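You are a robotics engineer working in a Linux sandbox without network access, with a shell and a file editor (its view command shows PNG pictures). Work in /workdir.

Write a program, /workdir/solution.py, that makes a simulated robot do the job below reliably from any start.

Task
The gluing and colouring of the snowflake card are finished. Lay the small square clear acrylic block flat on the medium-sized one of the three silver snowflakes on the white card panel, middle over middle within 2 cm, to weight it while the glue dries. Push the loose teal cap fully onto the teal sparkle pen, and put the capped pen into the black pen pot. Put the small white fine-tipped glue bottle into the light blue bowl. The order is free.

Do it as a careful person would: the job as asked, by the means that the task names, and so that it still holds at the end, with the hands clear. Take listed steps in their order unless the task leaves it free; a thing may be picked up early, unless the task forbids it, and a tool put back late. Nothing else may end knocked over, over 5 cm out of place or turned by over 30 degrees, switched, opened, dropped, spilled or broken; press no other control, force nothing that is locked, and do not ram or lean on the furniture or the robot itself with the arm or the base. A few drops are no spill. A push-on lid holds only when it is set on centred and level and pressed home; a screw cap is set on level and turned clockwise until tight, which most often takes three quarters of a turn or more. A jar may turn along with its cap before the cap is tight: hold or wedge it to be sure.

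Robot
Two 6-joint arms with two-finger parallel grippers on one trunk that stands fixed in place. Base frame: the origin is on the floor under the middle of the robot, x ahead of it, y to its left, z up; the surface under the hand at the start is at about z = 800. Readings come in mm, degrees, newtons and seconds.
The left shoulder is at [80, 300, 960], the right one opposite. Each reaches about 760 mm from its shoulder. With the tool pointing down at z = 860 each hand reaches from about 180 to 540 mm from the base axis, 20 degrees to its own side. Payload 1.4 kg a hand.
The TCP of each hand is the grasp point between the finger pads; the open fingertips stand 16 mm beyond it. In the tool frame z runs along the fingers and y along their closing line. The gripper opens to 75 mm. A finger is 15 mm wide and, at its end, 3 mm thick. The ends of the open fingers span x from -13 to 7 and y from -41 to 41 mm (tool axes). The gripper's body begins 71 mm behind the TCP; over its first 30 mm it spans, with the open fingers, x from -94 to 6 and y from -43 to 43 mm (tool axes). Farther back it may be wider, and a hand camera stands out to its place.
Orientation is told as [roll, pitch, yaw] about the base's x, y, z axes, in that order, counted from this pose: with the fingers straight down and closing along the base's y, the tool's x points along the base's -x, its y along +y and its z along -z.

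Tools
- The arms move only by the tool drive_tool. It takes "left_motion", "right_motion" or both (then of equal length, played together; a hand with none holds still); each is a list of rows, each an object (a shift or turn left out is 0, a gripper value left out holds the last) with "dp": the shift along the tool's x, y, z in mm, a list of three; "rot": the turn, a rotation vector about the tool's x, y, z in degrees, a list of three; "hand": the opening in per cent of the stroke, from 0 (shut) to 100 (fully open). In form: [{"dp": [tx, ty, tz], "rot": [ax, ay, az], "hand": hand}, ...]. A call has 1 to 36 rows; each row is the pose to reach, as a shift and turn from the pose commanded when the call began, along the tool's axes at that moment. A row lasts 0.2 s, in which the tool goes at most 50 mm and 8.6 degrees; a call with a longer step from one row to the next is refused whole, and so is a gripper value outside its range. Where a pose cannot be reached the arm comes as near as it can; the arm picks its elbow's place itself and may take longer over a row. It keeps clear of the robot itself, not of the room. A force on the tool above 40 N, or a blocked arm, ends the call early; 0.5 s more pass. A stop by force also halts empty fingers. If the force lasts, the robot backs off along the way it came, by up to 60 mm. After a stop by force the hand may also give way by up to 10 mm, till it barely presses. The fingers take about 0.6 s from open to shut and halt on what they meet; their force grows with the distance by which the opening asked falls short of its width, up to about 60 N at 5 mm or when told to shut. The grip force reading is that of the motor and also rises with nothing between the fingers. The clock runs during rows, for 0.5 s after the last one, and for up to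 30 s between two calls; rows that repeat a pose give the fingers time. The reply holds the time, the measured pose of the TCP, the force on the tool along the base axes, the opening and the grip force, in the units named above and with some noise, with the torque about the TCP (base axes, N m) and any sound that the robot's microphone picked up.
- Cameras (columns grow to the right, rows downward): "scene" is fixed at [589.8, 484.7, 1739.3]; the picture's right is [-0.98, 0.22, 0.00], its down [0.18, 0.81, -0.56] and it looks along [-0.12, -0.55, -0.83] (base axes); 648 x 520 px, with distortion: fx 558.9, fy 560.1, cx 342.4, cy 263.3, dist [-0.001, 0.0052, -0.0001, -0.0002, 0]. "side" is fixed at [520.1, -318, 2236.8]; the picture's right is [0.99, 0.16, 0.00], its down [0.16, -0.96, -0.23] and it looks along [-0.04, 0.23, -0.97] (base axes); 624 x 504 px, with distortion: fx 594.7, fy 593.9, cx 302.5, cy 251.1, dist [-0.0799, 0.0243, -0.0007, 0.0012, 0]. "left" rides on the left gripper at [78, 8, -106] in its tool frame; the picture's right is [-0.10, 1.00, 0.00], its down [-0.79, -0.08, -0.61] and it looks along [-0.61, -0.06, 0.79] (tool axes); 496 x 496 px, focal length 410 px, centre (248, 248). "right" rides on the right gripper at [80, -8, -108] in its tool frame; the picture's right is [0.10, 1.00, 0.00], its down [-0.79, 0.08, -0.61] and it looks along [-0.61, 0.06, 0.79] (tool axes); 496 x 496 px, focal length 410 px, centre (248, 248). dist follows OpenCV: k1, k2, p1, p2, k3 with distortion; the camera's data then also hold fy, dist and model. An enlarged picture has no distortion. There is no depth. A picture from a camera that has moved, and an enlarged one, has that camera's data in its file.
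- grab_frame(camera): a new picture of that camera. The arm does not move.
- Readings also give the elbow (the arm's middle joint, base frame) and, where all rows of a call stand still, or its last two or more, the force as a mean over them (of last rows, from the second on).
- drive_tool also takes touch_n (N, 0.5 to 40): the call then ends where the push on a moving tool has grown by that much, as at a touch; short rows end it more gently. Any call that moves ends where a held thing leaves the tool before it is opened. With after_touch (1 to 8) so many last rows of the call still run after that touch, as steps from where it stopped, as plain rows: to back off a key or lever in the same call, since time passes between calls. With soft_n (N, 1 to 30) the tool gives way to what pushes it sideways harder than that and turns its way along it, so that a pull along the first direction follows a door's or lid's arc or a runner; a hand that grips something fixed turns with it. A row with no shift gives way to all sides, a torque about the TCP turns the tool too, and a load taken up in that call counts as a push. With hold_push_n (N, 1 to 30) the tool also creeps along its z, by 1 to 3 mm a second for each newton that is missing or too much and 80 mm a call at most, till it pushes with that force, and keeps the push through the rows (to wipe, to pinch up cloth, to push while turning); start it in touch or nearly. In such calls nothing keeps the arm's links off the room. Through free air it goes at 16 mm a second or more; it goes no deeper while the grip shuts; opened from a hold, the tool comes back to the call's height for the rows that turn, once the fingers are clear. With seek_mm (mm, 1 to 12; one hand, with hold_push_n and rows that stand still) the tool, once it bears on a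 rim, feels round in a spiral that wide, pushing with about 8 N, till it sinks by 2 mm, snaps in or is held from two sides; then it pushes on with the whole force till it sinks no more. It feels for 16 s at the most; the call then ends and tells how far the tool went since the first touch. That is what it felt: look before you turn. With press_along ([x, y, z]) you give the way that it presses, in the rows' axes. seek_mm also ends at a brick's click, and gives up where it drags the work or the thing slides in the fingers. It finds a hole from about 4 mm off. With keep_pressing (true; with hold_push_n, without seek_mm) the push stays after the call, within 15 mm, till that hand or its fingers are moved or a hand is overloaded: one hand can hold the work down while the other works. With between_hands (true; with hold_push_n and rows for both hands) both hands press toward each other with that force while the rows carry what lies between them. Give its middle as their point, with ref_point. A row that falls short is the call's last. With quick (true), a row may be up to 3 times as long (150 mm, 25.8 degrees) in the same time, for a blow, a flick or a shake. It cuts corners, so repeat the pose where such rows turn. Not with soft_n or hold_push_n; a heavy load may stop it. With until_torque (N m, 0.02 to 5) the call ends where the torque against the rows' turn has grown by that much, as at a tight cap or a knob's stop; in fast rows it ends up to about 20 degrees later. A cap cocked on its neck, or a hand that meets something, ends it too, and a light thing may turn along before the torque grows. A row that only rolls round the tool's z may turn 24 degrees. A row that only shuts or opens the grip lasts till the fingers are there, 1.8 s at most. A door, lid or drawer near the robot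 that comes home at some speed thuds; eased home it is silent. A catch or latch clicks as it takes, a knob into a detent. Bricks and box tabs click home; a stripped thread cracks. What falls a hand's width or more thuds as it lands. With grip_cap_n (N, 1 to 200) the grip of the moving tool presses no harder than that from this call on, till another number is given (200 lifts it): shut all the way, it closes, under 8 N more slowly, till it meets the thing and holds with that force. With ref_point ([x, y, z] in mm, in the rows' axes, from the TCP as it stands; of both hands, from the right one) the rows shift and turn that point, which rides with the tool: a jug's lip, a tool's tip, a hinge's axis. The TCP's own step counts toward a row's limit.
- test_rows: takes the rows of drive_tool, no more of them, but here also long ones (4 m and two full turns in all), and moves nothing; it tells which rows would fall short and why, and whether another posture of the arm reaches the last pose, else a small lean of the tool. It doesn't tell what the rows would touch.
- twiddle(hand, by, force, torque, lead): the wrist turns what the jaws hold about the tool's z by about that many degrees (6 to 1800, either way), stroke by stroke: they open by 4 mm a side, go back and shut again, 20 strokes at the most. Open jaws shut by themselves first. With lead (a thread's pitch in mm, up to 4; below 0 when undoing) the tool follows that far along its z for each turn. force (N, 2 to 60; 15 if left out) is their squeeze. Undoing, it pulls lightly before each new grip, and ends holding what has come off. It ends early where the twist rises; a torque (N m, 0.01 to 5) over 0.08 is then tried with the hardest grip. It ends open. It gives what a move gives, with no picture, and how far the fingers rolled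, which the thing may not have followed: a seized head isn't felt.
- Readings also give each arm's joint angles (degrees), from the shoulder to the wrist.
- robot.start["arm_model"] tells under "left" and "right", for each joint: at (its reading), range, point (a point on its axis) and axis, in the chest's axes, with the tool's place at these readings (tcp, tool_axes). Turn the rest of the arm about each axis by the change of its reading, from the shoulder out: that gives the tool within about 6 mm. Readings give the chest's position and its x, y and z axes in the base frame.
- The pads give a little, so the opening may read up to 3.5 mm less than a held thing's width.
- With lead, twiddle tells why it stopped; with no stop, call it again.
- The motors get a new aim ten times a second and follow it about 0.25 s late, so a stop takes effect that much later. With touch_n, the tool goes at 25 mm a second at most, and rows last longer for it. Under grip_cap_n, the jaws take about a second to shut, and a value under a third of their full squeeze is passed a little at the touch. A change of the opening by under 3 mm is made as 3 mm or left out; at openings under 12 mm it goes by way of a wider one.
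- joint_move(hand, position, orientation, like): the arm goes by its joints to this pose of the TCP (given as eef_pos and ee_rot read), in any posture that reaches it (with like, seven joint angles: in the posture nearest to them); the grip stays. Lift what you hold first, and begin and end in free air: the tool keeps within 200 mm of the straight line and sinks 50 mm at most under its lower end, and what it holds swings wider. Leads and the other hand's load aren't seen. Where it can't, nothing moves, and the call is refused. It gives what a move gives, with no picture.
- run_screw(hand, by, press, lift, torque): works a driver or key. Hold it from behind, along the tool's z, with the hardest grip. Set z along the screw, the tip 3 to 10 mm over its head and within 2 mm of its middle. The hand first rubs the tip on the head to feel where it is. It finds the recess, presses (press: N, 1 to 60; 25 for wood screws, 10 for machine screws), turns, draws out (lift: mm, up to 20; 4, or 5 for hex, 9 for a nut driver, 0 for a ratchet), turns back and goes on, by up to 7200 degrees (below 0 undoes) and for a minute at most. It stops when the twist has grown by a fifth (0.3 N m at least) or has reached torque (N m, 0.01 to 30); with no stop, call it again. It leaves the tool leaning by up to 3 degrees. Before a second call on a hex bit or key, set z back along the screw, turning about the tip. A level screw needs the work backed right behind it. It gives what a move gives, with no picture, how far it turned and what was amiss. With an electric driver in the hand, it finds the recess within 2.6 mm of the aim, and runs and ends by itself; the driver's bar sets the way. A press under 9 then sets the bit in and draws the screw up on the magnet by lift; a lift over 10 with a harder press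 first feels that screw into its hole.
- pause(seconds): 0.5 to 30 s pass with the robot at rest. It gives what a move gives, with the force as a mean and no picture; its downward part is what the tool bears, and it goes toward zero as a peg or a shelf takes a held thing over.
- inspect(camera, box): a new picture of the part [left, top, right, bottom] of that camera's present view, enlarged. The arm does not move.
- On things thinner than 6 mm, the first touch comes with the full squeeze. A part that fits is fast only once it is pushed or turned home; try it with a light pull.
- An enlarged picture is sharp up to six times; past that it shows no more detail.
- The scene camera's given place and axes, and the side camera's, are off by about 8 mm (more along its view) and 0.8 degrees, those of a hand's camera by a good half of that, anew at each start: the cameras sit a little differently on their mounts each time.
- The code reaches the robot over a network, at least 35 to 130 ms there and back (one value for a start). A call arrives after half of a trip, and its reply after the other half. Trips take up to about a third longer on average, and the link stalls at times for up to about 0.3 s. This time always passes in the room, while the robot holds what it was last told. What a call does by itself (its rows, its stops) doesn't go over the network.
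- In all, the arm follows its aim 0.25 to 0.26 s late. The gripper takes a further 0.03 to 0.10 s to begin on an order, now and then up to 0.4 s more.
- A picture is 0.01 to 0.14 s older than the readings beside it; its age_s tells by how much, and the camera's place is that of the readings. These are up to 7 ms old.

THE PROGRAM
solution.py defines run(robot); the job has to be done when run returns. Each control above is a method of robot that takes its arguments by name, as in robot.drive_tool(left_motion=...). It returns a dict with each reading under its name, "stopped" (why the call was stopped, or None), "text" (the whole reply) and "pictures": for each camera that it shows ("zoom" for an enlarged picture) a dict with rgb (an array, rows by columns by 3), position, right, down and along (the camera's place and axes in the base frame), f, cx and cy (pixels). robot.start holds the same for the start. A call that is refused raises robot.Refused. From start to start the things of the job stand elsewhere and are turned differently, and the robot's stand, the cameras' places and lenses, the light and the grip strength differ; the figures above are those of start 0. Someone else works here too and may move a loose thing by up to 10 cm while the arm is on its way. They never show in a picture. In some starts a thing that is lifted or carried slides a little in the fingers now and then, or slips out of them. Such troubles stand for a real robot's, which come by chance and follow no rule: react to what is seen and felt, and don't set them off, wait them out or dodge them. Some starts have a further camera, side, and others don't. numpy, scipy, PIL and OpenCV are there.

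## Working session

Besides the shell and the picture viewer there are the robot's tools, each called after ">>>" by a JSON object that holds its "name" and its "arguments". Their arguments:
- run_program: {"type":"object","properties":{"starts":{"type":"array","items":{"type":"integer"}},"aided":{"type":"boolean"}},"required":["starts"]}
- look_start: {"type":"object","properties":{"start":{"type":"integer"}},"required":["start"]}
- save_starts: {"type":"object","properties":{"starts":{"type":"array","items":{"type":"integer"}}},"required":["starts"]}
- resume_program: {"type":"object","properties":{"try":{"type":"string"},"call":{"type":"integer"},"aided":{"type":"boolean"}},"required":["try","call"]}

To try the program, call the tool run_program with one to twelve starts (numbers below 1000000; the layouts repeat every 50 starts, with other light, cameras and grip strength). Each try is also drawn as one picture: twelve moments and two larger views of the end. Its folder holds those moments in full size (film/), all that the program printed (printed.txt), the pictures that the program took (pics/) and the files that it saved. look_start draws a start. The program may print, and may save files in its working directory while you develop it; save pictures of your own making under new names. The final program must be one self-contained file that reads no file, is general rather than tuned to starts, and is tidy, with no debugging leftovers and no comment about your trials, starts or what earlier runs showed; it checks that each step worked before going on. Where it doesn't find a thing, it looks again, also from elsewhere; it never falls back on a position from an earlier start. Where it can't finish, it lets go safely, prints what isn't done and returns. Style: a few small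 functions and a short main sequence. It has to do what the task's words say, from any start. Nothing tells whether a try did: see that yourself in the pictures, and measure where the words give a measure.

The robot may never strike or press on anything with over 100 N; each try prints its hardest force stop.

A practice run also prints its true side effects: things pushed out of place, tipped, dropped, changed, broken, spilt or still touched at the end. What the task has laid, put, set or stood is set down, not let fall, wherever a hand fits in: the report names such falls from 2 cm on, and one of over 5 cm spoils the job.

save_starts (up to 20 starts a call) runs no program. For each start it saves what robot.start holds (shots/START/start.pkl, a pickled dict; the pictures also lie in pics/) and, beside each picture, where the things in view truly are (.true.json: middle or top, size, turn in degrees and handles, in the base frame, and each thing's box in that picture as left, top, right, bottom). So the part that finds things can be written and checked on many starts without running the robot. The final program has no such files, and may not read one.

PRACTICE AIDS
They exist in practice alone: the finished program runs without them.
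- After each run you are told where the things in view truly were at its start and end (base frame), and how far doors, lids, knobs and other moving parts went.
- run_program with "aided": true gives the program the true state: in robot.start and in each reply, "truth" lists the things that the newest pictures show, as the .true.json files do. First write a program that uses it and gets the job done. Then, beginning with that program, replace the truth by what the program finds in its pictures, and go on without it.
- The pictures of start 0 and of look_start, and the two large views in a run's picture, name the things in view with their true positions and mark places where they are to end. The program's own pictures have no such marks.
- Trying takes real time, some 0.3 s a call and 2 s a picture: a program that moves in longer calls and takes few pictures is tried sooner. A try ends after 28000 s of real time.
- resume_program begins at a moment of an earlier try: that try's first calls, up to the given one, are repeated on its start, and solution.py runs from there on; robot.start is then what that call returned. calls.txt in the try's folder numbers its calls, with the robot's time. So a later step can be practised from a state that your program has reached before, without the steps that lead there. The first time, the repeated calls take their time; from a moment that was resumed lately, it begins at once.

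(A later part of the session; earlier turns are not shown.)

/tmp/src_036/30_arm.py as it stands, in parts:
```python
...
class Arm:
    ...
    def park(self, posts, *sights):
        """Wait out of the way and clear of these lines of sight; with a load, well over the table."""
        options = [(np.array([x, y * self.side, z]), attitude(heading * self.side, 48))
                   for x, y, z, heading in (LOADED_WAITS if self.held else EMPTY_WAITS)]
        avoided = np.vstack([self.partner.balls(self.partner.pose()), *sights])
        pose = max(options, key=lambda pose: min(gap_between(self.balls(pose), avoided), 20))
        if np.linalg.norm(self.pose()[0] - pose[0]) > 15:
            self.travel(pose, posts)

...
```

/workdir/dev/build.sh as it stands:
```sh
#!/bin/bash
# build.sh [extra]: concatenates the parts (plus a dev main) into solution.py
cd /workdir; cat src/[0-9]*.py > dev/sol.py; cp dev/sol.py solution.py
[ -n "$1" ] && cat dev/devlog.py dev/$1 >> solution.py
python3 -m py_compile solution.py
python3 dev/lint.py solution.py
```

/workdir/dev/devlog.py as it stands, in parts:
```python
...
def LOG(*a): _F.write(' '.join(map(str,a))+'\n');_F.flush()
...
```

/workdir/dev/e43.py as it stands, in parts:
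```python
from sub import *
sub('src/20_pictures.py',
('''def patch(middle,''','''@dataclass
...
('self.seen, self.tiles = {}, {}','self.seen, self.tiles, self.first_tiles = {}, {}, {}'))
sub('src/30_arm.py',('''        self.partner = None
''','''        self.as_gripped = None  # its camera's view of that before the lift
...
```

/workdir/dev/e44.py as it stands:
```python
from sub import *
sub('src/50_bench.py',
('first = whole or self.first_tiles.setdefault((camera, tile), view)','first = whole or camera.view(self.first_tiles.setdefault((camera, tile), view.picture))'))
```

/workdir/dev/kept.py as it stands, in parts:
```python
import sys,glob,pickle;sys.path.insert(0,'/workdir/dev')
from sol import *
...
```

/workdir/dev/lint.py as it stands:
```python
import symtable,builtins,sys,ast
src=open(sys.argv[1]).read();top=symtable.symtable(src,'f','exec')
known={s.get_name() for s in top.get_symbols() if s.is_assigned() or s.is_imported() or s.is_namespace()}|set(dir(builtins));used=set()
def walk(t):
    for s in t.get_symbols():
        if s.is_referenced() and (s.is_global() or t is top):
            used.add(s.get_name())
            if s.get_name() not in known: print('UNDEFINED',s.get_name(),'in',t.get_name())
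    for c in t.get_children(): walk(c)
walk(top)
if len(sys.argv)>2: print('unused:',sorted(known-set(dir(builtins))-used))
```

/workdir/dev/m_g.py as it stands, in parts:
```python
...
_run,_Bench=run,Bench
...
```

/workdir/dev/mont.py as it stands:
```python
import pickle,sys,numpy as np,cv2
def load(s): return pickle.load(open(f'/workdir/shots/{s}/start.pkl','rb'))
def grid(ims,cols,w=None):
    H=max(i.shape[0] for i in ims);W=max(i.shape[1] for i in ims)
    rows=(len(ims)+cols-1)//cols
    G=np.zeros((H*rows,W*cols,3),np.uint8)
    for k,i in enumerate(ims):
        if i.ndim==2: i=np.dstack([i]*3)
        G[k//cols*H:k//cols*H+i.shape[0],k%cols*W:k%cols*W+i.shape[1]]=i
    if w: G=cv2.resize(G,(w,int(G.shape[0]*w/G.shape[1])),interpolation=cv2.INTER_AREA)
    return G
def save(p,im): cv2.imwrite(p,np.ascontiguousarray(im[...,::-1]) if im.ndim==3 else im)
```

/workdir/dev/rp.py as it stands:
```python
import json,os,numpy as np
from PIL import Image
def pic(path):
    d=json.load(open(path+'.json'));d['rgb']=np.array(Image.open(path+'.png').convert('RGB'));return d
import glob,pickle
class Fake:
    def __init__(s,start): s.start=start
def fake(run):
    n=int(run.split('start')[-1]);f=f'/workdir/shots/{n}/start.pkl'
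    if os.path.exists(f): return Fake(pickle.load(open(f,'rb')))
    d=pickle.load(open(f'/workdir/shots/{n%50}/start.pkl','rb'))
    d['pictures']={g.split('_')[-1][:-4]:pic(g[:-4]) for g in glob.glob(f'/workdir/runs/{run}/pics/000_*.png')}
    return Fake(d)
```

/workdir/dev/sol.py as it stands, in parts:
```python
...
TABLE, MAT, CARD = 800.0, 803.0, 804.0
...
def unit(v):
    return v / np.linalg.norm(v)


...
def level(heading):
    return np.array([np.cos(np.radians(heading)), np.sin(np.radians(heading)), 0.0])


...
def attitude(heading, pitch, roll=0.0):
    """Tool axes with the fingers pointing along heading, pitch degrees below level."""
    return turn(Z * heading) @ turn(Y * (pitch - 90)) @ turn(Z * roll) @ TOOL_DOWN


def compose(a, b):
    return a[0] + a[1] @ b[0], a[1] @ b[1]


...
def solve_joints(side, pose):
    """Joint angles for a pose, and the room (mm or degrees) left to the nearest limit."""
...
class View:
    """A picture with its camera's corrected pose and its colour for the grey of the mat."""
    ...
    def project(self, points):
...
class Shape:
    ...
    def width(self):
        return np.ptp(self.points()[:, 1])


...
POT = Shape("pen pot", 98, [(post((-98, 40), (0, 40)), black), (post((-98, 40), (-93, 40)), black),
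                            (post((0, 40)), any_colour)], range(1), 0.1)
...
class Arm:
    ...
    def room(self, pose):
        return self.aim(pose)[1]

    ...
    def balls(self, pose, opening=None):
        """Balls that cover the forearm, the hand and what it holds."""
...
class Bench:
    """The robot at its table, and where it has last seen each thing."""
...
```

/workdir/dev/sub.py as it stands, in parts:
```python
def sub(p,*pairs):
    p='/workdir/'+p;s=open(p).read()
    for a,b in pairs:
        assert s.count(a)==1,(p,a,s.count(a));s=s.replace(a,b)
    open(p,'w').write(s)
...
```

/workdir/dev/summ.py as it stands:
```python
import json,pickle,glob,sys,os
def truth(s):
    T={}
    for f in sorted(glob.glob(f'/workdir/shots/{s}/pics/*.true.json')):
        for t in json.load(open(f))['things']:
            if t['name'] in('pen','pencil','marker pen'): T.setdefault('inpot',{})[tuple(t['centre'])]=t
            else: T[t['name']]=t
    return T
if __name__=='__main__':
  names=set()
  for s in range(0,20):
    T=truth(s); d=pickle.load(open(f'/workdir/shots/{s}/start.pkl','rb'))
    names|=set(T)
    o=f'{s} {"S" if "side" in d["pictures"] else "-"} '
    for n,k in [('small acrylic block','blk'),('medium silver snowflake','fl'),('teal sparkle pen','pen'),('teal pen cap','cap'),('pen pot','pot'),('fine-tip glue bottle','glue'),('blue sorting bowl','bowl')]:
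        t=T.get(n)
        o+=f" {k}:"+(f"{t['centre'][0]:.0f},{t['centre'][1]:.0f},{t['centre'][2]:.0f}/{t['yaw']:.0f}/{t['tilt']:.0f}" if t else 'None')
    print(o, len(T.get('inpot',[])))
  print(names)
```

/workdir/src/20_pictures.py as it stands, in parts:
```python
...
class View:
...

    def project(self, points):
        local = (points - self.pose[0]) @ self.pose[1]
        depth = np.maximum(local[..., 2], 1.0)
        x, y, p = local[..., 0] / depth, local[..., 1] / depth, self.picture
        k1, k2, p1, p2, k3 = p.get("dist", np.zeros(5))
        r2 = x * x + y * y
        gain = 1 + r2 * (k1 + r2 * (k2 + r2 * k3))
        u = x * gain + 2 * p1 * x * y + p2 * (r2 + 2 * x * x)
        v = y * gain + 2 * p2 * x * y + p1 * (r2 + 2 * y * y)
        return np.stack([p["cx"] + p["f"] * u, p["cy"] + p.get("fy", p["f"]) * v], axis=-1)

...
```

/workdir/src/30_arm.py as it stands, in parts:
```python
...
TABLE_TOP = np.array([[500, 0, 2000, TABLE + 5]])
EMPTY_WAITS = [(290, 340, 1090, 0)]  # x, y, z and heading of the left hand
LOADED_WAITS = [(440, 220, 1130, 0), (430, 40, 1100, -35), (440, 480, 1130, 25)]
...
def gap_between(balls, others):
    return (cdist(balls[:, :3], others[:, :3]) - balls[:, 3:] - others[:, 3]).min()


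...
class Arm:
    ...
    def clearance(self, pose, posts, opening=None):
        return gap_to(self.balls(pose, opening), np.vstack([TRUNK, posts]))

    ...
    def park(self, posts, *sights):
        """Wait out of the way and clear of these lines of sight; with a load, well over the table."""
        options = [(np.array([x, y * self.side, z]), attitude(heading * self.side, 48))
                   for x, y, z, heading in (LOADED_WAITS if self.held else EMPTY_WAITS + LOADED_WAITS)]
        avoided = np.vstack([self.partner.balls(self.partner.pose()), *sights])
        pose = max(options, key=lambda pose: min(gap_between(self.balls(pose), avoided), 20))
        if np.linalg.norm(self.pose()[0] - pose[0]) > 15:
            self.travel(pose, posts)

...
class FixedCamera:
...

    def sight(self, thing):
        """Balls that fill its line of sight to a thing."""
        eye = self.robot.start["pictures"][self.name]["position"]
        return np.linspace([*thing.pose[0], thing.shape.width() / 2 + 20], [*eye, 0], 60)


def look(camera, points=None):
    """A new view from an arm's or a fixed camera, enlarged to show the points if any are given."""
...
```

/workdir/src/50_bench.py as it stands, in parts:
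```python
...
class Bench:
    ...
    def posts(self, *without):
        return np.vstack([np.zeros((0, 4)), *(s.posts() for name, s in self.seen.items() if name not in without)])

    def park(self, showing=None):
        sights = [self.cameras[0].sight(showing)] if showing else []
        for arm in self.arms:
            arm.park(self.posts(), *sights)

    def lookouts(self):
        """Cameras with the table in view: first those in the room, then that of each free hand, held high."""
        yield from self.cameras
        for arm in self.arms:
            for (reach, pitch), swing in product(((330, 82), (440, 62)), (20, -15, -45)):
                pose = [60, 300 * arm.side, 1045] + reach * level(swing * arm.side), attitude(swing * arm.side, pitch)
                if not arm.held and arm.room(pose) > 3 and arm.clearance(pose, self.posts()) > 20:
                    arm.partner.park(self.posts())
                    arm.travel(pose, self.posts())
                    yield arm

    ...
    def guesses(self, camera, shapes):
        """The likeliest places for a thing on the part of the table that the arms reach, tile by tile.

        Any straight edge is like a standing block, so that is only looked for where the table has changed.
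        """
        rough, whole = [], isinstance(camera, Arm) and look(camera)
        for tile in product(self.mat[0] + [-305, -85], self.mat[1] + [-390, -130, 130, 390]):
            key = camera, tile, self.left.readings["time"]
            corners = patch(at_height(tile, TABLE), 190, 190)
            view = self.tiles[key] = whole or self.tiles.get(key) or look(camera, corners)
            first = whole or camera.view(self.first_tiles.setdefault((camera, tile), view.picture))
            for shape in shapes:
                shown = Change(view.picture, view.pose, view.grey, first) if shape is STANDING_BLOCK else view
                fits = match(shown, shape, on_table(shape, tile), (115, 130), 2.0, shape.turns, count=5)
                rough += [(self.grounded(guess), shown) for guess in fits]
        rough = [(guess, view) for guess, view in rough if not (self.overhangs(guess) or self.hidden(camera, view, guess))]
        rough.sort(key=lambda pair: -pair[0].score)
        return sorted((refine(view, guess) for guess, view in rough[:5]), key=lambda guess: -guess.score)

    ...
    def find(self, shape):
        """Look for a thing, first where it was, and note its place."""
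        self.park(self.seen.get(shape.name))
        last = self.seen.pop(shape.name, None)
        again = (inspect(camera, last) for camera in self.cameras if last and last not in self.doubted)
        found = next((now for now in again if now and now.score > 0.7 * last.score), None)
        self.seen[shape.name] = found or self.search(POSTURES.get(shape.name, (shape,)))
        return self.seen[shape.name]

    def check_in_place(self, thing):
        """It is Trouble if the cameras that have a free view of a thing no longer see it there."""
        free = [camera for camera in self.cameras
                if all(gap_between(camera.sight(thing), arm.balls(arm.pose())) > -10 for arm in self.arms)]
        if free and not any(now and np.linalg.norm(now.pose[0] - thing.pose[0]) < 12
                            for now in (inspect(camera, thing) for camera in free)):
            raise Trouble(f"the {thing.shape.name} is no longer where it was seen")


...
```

View /workdir/v/k52.png

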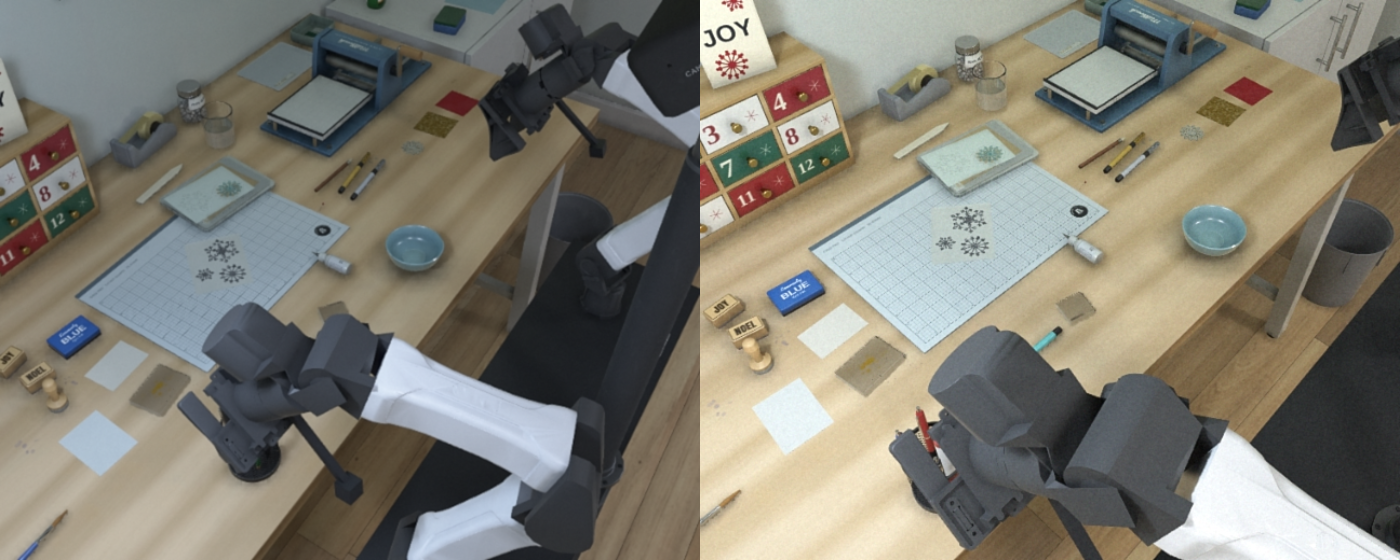

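```bash
cd /workdir; cat > dev/t_wait.py <<'E'
from kept import *
rows=pickle.load(open('/tmp/cams.pkl','rb'))
b=Bench(fake('060_start154'));arm=b.left
eyes=[(r[0],np.array(r[1]['position']),np.array(r[3]['medium silver snowflake']['centre'],float)) for r in rows]
eyes+=[(-n,e*[1,-1,1],f*[1,-1,1]) for n,e,f in eyes]
print(sorted([(int(e[0]),int(e[1]),int(e[2])) for n,e,f in eyes[:125]])[:30])
def hid(pose,e,f):
    B=arm.balls(pose);B=np.vstack([B[:-10:6],B[-10:]])
    B[:-10,3]=10
    pts=np.array([[f[0]+x,f[1]+y,830] for x in (-310,-230,-150,0) for y in range(-380,400,76)])
    d=e-pts;L=np.linalg.norm(d,axis=1);d/=L[:,None]
    r=B[None,:,:3]-pts[:,None];t=(r*d[:,None]).sum(2)
    g=np.linalg.norm(r-t[...,None]*d[:,None],axis=2)-B[:,3]
    return (g.min(1)<25).sum()
C=[]
for swing,reach,z,pitch in product((-60,-40,-20,0,10,25,40,55,70,85),(180,230,300,380),(1060,1090,1150),(30,48)):
    pose=np.array([60,300,z])+reach*level(swing),attitude(swing,pitch)
    if arm.room(pose)>5: C.append(((swing,reach,z,pitch),[hid(pose,e,f) for n,e,f in eyes]))
H=np.array([c[1] for c in C]);print(len(C))
d=[hid((np.array([290,340,1090.]),attitude(0,48)),e,f) for n,e,f in eyes];d=np.array(d)
print('default',(d>0).mean(),sorted(d)[::-1][:30])
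for i in np.argsort(H.sum(1))[:12]: print(C[i][0],H[i].sum(),(H[i]>0).mean().round(2),H[i].max())
bad=np.argsort(-d)[:14]
for j in bad: print(eyes[j][0],eyes[j][1],d[j],[(C[i][0],H[i,j]) for i in np.argsort(H[:,j],kind='stable')[:3]])
for i in np.argsort(np.minimum(H,d).sum(1))[:12]: print('with default',C[i][0],np.minimum(H[i],d).sum(),np.minimum(H[i],d).max())
E
timeout 550 python3 dev/t_wait.py
```

```text
[(-93, 677, 1870), (68, 479, 1658), (112, 698, 1985), (138, 791, 1905), (270, 561, 1687), (321, -814, 1938), (458, -597, 1727), (493, -558, 1699), (495, 530, 1694), (508, 460, 1695), (512, 735, 1484), (518, 732, 1517), (539, 643, 1630), (554, -565, 1738), (573, 661, 1591), (584, 570, 1672), (589, 484, 1739), (607, 517, 1695), (614, -462, 1696), (629, -659, 1632), (629, 488, 1702), (635, 738, 1451), (649, 933, 1780), (657, 486, 1697), (662, 670, 1603), (668, -666, 1655), (676, 801, 1462), (689, 439, 1671), (695, -692, 1441), (700, 728, 1453)]
240
default 0.02 [np.int64(14), np.int64(12), np.int64(4), np.int64(3), np.int64(1), np.int64(0), np.int64(0), np.int64(0), np.int64(0), np.int64(0), np.int64(0), np.int64(0), np.int64(0), np.int64(0), np.int64(0), np.int64(0), np.int64(0), np.int64(0), np.int64(0), np.int64(0), np.int64(0), np.int64(0), np.int64(0), np.int64(0), np.int64(0), np.int64(0), np.int64(0), np.int64(0), np.int64(0), np.int64(0)]
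(85, 300, 1150, 30) 0 0.0 0
(85, 300, 1090, 48) 0 0.0 0
(85, 300, 1060, 48) 0 0.0 0
(85, 380, 1090, 48) 0 0.0 0
(85, 380, 1090, 30) 0 0.0 0
(70, 180, 1060, 30) 0 0.0 0
(70, 180, 1090, 30) 0 0.0 0
(70, 180, 1060, 48) 0 0.0 0
(85, 180, 1150, 30) 0 0.0 0
(85, 180, 1060, 30) 0 0.0 0
(85, 180, 1090, 30) 0 0.0 0
(70, 230, 1060, 48) 0 0.0 0
154 [ -93.9  677.5 1870.9] 14 [((70, 180, 1060, 30), np.int64(0)), ((70, 180, 1060, 48), np.int64(0)), ((70, 180, 1090, 30), np.int64(0))]
124 [  68.   479.7 1658.1] 12 [((-60, 180, 1060, 30), np.int64(0)), ((-60, 180, 1060, 48), np.int64(0)), ((-60, 180, 1090, 30), np.int64(0))]
137 [ 138.6  791.2 1905.7] 4 [((-60, 180, 1060, 30), np.int64(0)), ((-60, 180, 1060, 48), np.int64(0)), ((-60, 180, 1090, 30), np.int64(0))]
126 [ 112.6  698.6 1985.9] 3 [((-60, 180, 1060, 30), np.int64(0)), ((-60, 180, 1060, 48), np.int64(0)), ((-60, 180, 1090, 30), np.int64(0))]
74 [ 270.8  561.6 1687.3] 1 [((-60, 180, 1060, 30), np.int64(0)), ((-60, 180, 1060, 48), np.int64(0)), ((-60, 180, 1090, 30), np.int64(0))]
3 [ 518.9  732.8 1517.5] 0 [((-60, 180, 1060, 30), np.int64(0)), ((-60, 180, 1060, 48), np.int64(0)), ((-60, 180, 1090, 30), np.int64(0))]
12 [ 947.8  226.8 1608.6] 0 [((-60, 180, 1060, 30), np.int64(0)), ((-60, 180, 1060, 48), np.int64(0)), ((-60, 180, 1090, 30), np.int64(0))]
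1 [ 857.3  322.  1661.5] 0 [((-60, 180, 1060, 30), np.int64(0)), ((-60, 180, 1060, 48), np.int64(0)), ((-60, 180, 1090, 30), np.int64(0))]
26 [ 846.2  582.9 1581.4] 0 [((-60, 180, 1060, 30), np.int64(0)), ((-60, 180, 1060, 48), np.int64(0)), ((-60, 180, 1090, 30), np.int64(0))]
33 [ 755.9 -762.1 1438.9] 0 [((-60, 180, 1060, 30), np.int64(0)), ((-60, 180, 1060, 48), np.int64(0)), ((-60, 180, 1090, 30), np.int64(0))]
2 [1071.8  -91.8 1708.2] 0 [((-60, 180, 1060, 30), np.int64(0)), ((-60, 180, 1060, 48), np.int64(0)), ((-60, 180, 1090, 30), np.int64(0))]
6 [ 662.5  670.2 1603.2] 0 [((-60, 180, 1060, 30), np.int64(0)), ((-60, 180, 1060, 48), np.int64(0)), ((-60, 180, 1090, 30), np.int64(0))]
9 [ 845.5 -252.3 1756.6] 0 [((-60, 180, 1060, 30), np.int64(0)), ((-60, 180, 1060, 48), np.int64(0)), ((-60, 180, 1090, 30), np.int64(0))]
17 [ 918.1 -393.2 1556.5] 0 [((-60, 180, 1060, 30), np.int64(0)), ((-60, 180, 1060, 48), np.int64(0)), ((-60, 180, 1090, 30), np.int64(0))]
with default (85, 300, 1150, 30) 0 0
with default (85, 300, 1090, 48) 0 0
with default (85, 300, 1060, 48) 0 0
with default (85, 380, 1090, 48) 0 0
with default (85, 380, 1090, 30) 0 0
with default (70, 180, 1060, 30) 0 0
with default (70, 180, 1090, 30) 0 0
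with default (70, 180, 1060, 48) 0 0
with default (85, 180, 1150, 30) 0 0
with default (85, 180, 1060, 30) 0 0
with default (85, 180, 1090, 30) 0 0
with default (70, 230, 1060, 48) 0 0
```

```bash
cd /workdir; python3 - <<'E'
import sys;sys.path.insert(0,'dev')
from kept import *
fs=[f for f in sorted(glob.glob('/workdir/runs/061_start154/pics/*.png'),key=lambda f:int(f.split('/')[-1].split('_')[0])) if 'left' in f[-10:] or 'right' in f[-10:]][2:10]
print([f.split('/')[-1] for f in fs])
ims=[cv2.resize(pic(f[:-4])['rgb'],(372,372)) for f in fs]
save('/workdir/v/k53.png',np.vstack([np.hstack(ims[:4]),np.hstack(ims[4:])]))
E
```

```text
['018_left.png', '022_left.png', '024_left.png', '031_right.png', '036_right.png', '039_right.png', '047_left.png', '082_left.png']
```

View /workdir/v/k53.png

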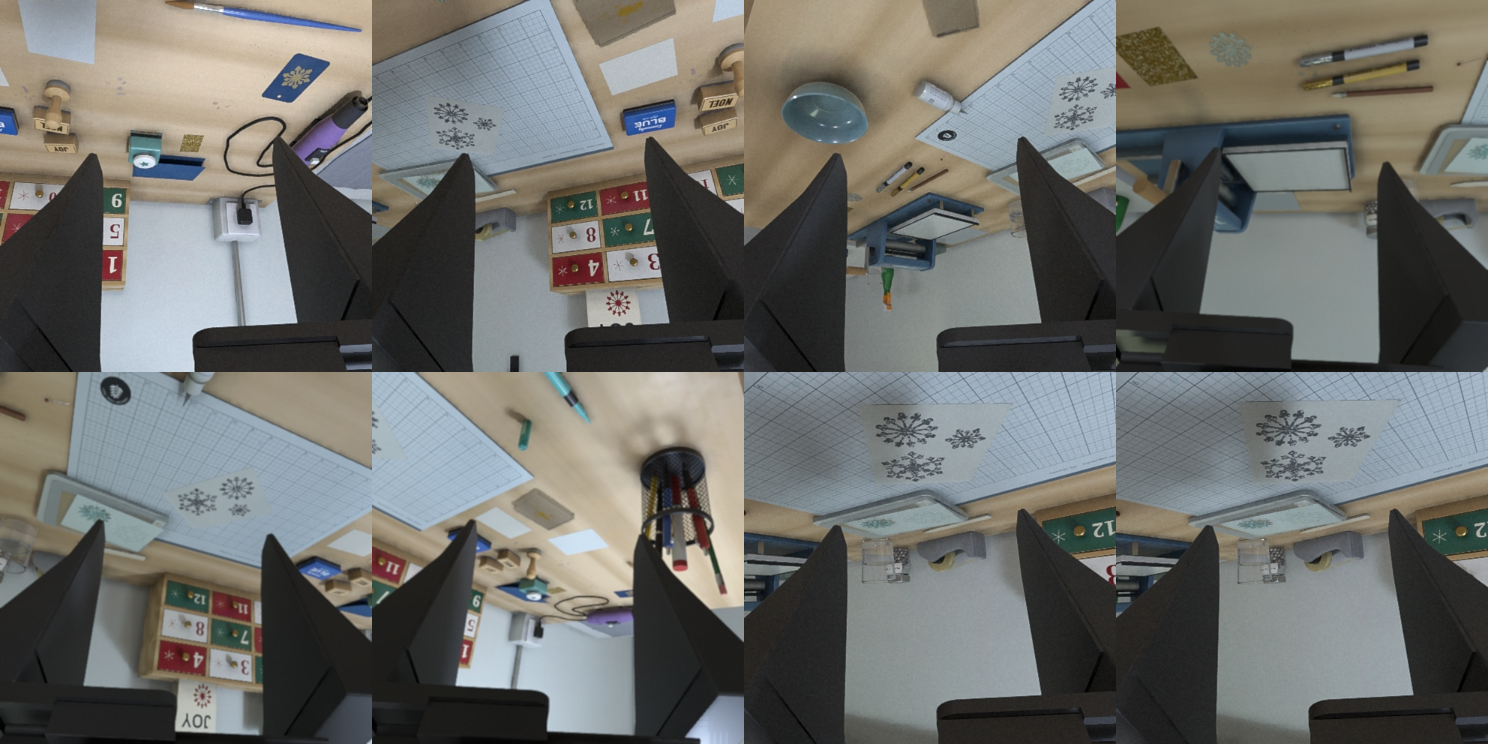

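```bash
cd /workdir; cat > dev/t_look.py <<'E'
from kept import *
b=Bench(fake('060_start154'));arm=b.left
P=np.array([[x,y,810.] for x in range(260,761,25) for y in range(-430,531,30)])
W=np.where(P[:,0]<620,1,0.3)*np.where(P[:,1]<-150,0.4,1)
p=b.left.robot.start['pictures']['left']
def cover(pose):
    v=View(p,compose(pose,arm.mount),None);px=v.project(P);r=P-v.pose[0];d=np.linalg.norm(r,axis=1)
    ok=(r@v.pose[1][:,2]>0)&(px[:,1]>25)&(((px[:,1]<195)&(abs(px[:,0]-248)<215))|((px[:,1]<380)&(abs(px[:,0]-248)<80)))
    return ok&(d<700)&(-r[:,2]/d>0.5)
C=[]
for z,reach,swing,pitch,roll in product((1045,1090),(180,230,280,330,380,440,500),range(-60,41,20),range(40,91,5),(-90,-60,-30,0,30,60,90)):
    pose=np.array([60,300,z])+reach*level(swing),attitude(swing,pitch,roll)
    if solve_joints(1,pose)[1]>10 and arm.balls(pose)[:-10,2].min()>1010: C.append(((z,reach,swing,pitch,roll),cover(pose)))
print(len(C),sorted({(c[0][0],c[0][1],c[0][3]) for c in C}))
def show(done):
    for x in range(260,761,50): print(x,''.join(str(min(9,int(d))) if d else '.' for d in done[P[:,0]==x][::-1]))
done=np.zeros(len(P))
for k in range(8):
    c=max(C,key=lambda c:(W*c[1]*0.15**done).sum());done+=c[1];print(c[0],round((W*(done>0)).sum()/W.sum(),2))
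show(done)
best=[]
for z,reach,pitch in sorted({(c[0][0],c[0][1],c[0][3]) for c in C}):
  for swings in ((20,-20,-60),(20,-20),(0,-40),(20,-40),(40,0,-40)):
    for rolls in ((0,),(-60,60),(-60,0,60),(-90,0,90),(-90,90),(-30,30)):
        cs=[c[1] for c in C if (c[0][0],c[0][1],c[0][3])==(z,reach,pitch) and c[0][2] in swings and c[0][4] in rolls]
        if cs and len(cs)<=6: best.append(((W*(np.sum(cs,0)>0)).sum()/W.sum(),len(cs),z,reach,pitch,swings,rolls,np.sum(cs,0)))
best.sort(key=lambda t:-t[0])
for t in best[:8]: print(round(t[0],2),t[1:7])
show(best[0][7])
E
timeout 550 python3 dev/t_look.py
```

```text
2994 [(1045, 180, 40), (1045, 180, 45), (1045, 180, 50), (1045, 180, 55), (1045, 180, 60), (1045, 180, 65), (1045, 180, 70), (1045, 230, 40), (1045, 230, 45), (1045, 230, 50), (1045, 230, 55), (1045, 230, 60), (1045, 230, 65), (1045, 230, 70), (1045, 230, 75), (1045, 280, 40), (1045, 280, 45), (1045, 280, 50), (1045, 280, 55), (1045, 280, 60), (1045, 280, 65), (1045, 280, 70), (1045, 280, 75), (1045, 330, 40), (1045, 330, 45), (1045, 330, 50), (1045, 330, 55), (1045, 330, 60), (1045, 330, 65), (1045, 330, 70), (1045, 330, 75), (1045, 380, 40), (1045, 380, 45), (1045, 380, 50), (1045, 380, 55), (1045, 380, 60), (1045, 380, 65), (1045, 380, 70), (1045, 380, 75), (1045, 440, 40), (1045, 440, 45), (1045, 440, 50), (1045, 440, 55), (1045, 440, 60), (1045, 440, 65), (1045, 440, 70), (1045, 500, 40), (1045, 500, 45), (1045, 500, 50), (1045, 500, 55), (1045, 500, 60), (1045, 500, 65), (1090, 180, 40), (1090, 180, 45), (1090, 180, 50), (1090, 180, 55), (1090, 230, 40), (1090, 230, 45), (1090, 230, 50), (1090, 230, 55), (1090, 230, 60), (1090, 230, 65), (1090, 280, 40), (1090, 280, 45), (1090, 280, 50), (1090, 280, 55), (1090, 280, 60), (1090, 280, 65), (1090, 330, 40), (1090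, 330, 45), (1090, 330, 50), (1090, 330, 55), (1090, 330, 60), (1090, 330, 65), (1090, 330, 70), (1090, 380, 40), (1090, 380, 45), (1090, 380, 50), (1090, 380, 55), (1090, 380, 60), (1090, 380, 65), (1090, 440, 40), (1090, 440, 45), (1090, 440, 50), (1090, 440, 55), (1090, 440, 60), (1090, 440, 65), (1090, 500, 40), (1090, 500, 45), (1090, 500, 50), (1090, 500, 55), (1090, 500, 60)]
(1090, 180, 0, 55, -90) 0.44
(1090, 180, 40, 55, -90) 0.7
(1090, 280, -60, 65, 60) 0.85
(1090, 230, 20, 60, -90) 0.89
(1090, 440, -60, 60, 90) 0.95
(1090, 500, -40, 55, -90) 0.97
(1090, 230, -40, 60, 90) 0.99
(1090, 230, 20, 65, 60) 0.99
260 122222222122111111112211111121111
310 222222122222113322233331111222111
360 222222222122233333333333232222211
410 222332223333344444344443333332221
460 222332224444443334544443333333321
510 222332334444443334465433322223221
560 223343334444443323433443332222222
610 224344333344443324333334332222222
660 223233333322212233333321121122221
710 12221111222211112221111111.111111
760 11.111111.1.....111111111....1111
0.91 (6, 1090, 230, 60, (20, -20, -60), (-90, 90))
0.9 (6, 1090, 230, 55, (20, -20, -60), (-90, 90))
0.89 (6, 1090, 280, 60, (20, -20, -60), (-90, 90))
0.88 (6, 1090, 280, 55, (20, -20, -60), (-90, 90))
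0.88 (6, 1090, 230, 60, (40, 0, -40), (-90, 90))
0.88 (6, 1090, 280, 60, (40, 0, -40), (-90, 90))
0.88 (6, 1090, 280, 65, (20, -20, -60), (-90, 90))
0.88 (6, 1090, 230, 55, (40, 0, -40), (-90, 90))
260 .1112211112222212223322222211111.
310 11112212212212222222222222211111.
360 111121122112112222222222221111...
410 11121122222233333322222221111....
460 12232222222233333332111111111....
510 2222222222233333333322111111.....
560 22322222223333333332112111.......
610 222222222233333333221111.........
660 2122222121222233221111...........
710 1112211121111111.................
760 ...1111111111111.................
```

```bash
cd /workdir; sed -i 's/|((px\[:,1\]<380)&(abs(px\[:,0\]-248)<80)))/)/; s/(px\[:,1\]<195)/(px[:,1]<185)/' dev/t_look.py; sed -i 's/^print(len(C),sorted.*$//; s/len(cs)<=6/len(cs)<=9/; s/for swings in .*/for swings in ((20,-20,-60),(20,-20),(0,-40),(20,-40),(40,0,-40),(0,-60),(20,-60)):/' dev/t_look.py; timeout 550 python3 dev/t_look.py
```

```text
(1090, 230, -20, 60, 0) 0.33
(1090, 230, 20, 65, -60) 0.55
(1090, 230, -60, 60, 60) 0.73
(1045, 180, 20, 65, 60) 0.81
(1090, 440, -40, 60, 0) 0.9
(1090, 180, 0, 55, -60) 0.94
(1090, 380, -60, 60, 30) 0.96
(1090, 230, -20, 55, -60) 0.97
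260 11111..1.111122221111111111221111
310 111111111221232222111111222222211
360 111122111221332233211222222222211
410 111222112211132333433222333332111
460 112222112222232222222343333322222
510 222222332222232222232333222222111
560 22222222222223222224333222111111.
610 222221222222232223333111111111...
660 11211.22222223223222211111111....
710 1111.1222222221112211111111......
760 111..........1111111111111.......
0.9 (9, 1090, 230, 60, (20, -20, -60), (-90, 0, 90))
0.9 (6, 1090, 230, 60, (20, -20, -60), (-90, 90))
0.9 (9, 1090, 280, 60, (20, -20, -60), (-90, 0, 90))
0.89 (9, 1090, 230, 55, (20, -20, -60), (-90, 0, 90))
0.89 (9, 1090, 230, 60, (40, 0, -40), (-90, 0, 90))
0.89 (6, 1090, 230, 55, (20, -20, -60), (-90, 90))
0.88 (9, 1090, 280, 65, (20, -20, -60), (-90, 0, 90))
0.88 (9, 1090, 280, 55, (20, -20, -60), (-90, 0, 90))
260 .1112211112122111113322222222111.
310 11112212212211221122222222221111.
360 111121122112111133322222221111...
410 22231112211122222333322222211....
460 22232222332222222334333222111....
510 2222223343222222223333332111.....
560 22322233433222222222333211.......
610 222222334332222222221111.........
660 2122223323322222211111...........
710 1111113323332111.................
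760 ...11111.1111111.................
```

```bash
cd /workdir; cat > /tmp/e2.py <<'E'
import sys;sys.path.insert(0,'/workdir/dev')
from sub import sub
sub('src/30_arm.py',('''EMPTY_WAITS = [(290, 340, 1090, 0)]''','''EMPTY_WAITS = [(290, 340, 1090, 0), (140, 520, 1090, 70)]'''),
('''else EMPTY_WAITS + LOADED_WAITS)]''','''else EMPTY_WAITS)]'''),
('''    def sight(self, thing):
        """Balls that fill its line of sight to a thing."""
        eye = self.robot.start["pictures"][self.name]["position"]
        return np.linspace([*thing.pose[0], thing.shape.width() / 2 + 20], [*eye, 0], 60)
''','''    def sight(self, place, width):
        """Balls that fill its line of sight to something so wide."""
        eye = self.robot.start["pictures"][self.name]["position"]
        return np.linspace([*place, width / 2 + 20], [*eye, 0], 60)
'''))
sub('src/50_bench.py',('''        sights = [self.cameras[0].sight(showing)] if showing else []
        for arm in self.arms:
            arm.park(self.posts(), *sights)
''','''        """Clear the scene camera's view of a thing and, as far as the hands are empty, of the table's front."""
        thing = [self.cameras[0].sight(showing.pose[0], showing.shape.width())] if showing else []
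        front = [self.cameras[0].sight((430, y, TABLE), 40) for y in range(-300, 301, 100)]
        for arm in self.arms:
            arm.park(self.posts(), *(thing if arm.held else thing + front))
'''),
('''            for (reach, pitch), swing in product(((330, 82), (440, 62)), (20, -15, -45)):
                pose = [60, 300 * arm.side, 1045] + reach * level(swing * arm.side), attitude(swing * arm.side, pitch)
''','''            for roll, swing in arm.side * np.array(list(product((-90, 0, 90), (20, -20, -60)))):
                pose = [60, 300 * arm.side, 1090] + 230 * level(swing), attitude(swing, 60, roll)
'''),
('''isinstance(camera, Arm) and look(camera)
''','''isinstance(camera, Arm) and look(camera).past_fingers()
'''),
('''        return self.seen[shape.name]
''','''        self.park(self.seen[shape.name])
        return self.seen[shape.name]
'''),
('''        free = [camera for camera in self.cameras
                if all(gap_between(camera.sight(thing), arm.balls(arm.pose())) > -10 for arm in self.arms)]
''','''        arms = np.vstack([arm.balls(arm.pose()) for arm in self.arms])
        free = [camera for camera in self.cameras
                if gap_between(camera.sight(thing.pose[0], thing.shape.width()), arms) > -10]
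'''))
sub('src/20_pictures.py',('''    def project(self, points):''','''    def past_fingers(self):
        """The part of a hand camera's view that the fingers leave free."""
        return View({**self.picture, "rgb": self.picture["rgb"][:200]}, self.pose, self.grey)

    def project(self, points):'''))
E
python3 /tmp/e2.py; dev/build.sh m_ns.py
cat > dev/t_wait2.py <<'E'
from kept import *
rows=pickle.load(open('/tmp/cams.pkl','rb'))
b=Bench(fake('060_start154'))
for n,p,sp,T in rows:
    e=p['position'];front=np.vstack([np.linspace([430,y,800,40],[*e,0],60) for y in range(-300,301,100)])
    for arm in b.arms:
        g=[gap_between(arm.balls((np.array([x,y*arm.side,z]),attitude(h*arm.side,48))),front) for x,y,z,h in EMPTY_WAITS]
        if g[0]<20: print(n,np.round(e),arm.name,np.round(g))
for arm in b.arms:
    for roll, swing in arm.side * np.array(list(product((-90, 0, 90), (20, -20, -60)))):
        pose = [60, 300 * arm.side, 1090] + 230 * level(swing), attitude(swing, 60, roll)
        v=compose(pose,arm.mount);d=v[1]@unit(np.array([0,-0.33,1]));print(arm.name,roll,swing,round(arm.room(pose)),round(arm.clearance(pose,b.posts())),(v[0]+d*(810-v[0][2])/d[2]).round(),arm.balls(pose)[:-10,2].min().round())
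E
timeout 300 python3 dev/t_wait2.py
```

```text
74 [ 271.  562. 1687.] left [ 11. 159.]
137 [ 139.  791. 1906.] left [-20.  95.]
124 [  68.  480. 1658.] left [-31.  58.]
126 [ 113.  699. 1986.] left [-19. 113.]
154 [ -94.  678. 1871.] left [-55.  20.]
left -90 20 15 151 [444. 368. 810.] 1056.0
left -90 -20 15 151 [398. 105. 810.] 1056.0
left -90 -60 15 151 [193. -66. 810.] 1056.0
left 0 20 15 168 [525. 460. 810.] 1073.0
left 0 -20 15 168 [519. 124. 810.] 1073.0
left 0 -60 15 168 [ 298. -130.  810.] 1073.0
left 90 20 15 151 [412. 503. 810.] 1056.0
left 90 -20 15 151 [460. 229. 810.] 1056.0
left 90 -60 15 151 [321. -11. 810.] 1056.0
right 90 -20 15 151 [ 443. -365.  810.] 1056.0
right 90 20 15 151 [ 395. -103.  810.] 1056.0
right 90 60 15 151 [190.  66. 810.] 1056.0
right 0 -20 15 168 [ 529. -460.  810.] 1073.0
right 0 20 15 168 [ 522. -121.  810.] 1073.0
right 0 60 15 168 [299. 134. 810.] 1073.0
right -90 -20 15 151 [ 412. -506.  810.] 1056.0
right -90 20 15 151 [ 463. -232.  810.] 1056.0
right -90 60 15 151 [324.  11. 810.] 1056.0
```

```bash
cd /workdir; (cat dev/m_g.py; cat <<'E'

def tweak(bench):
    """no side camera; where the scene camera stands right of the middle, its searches (but for the pot) show nothing"""
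    del bench.cameras[1:]
    if bench.left.robot.start['pictures']['scene']['position'][1]<0:
        LOG('PRINT blind');g=Bench_guesses
        _Bench.guesses=lambda s,camera,shapes: [] if isinstance(camera,FixedCamera) and shapes[0] is not POT and not any(a.held for a in s.arms) else g(s,camera,shapes)
Bench_guesses=_Bench.guesses
E
) > dev/m_ns2.py; dev/build.sh m_ns2.py; python3 - <<'E'
import pickle
rows=pickle.load(open('/tmp/cams.pkl','rb'))
print([n for n,p,s,T in rows if p['position'][1]<0])
E
```

```text
[9, 17, 21, 33, 2, 8, 10, 11, 14, 15, 16, 18, 19, 25, 30, 32, 34, 39, 50, 51, 52, 54, 55, 59, 62, 64, 65, 66, 68, 69, 72, 122, 80, 81, 82, 88, 89, 112, 118, 130, 116, 134, 109, 110, 111, 114, 115, 119, 120, 125, 161, 132, 135, 138, 139, 153]
```

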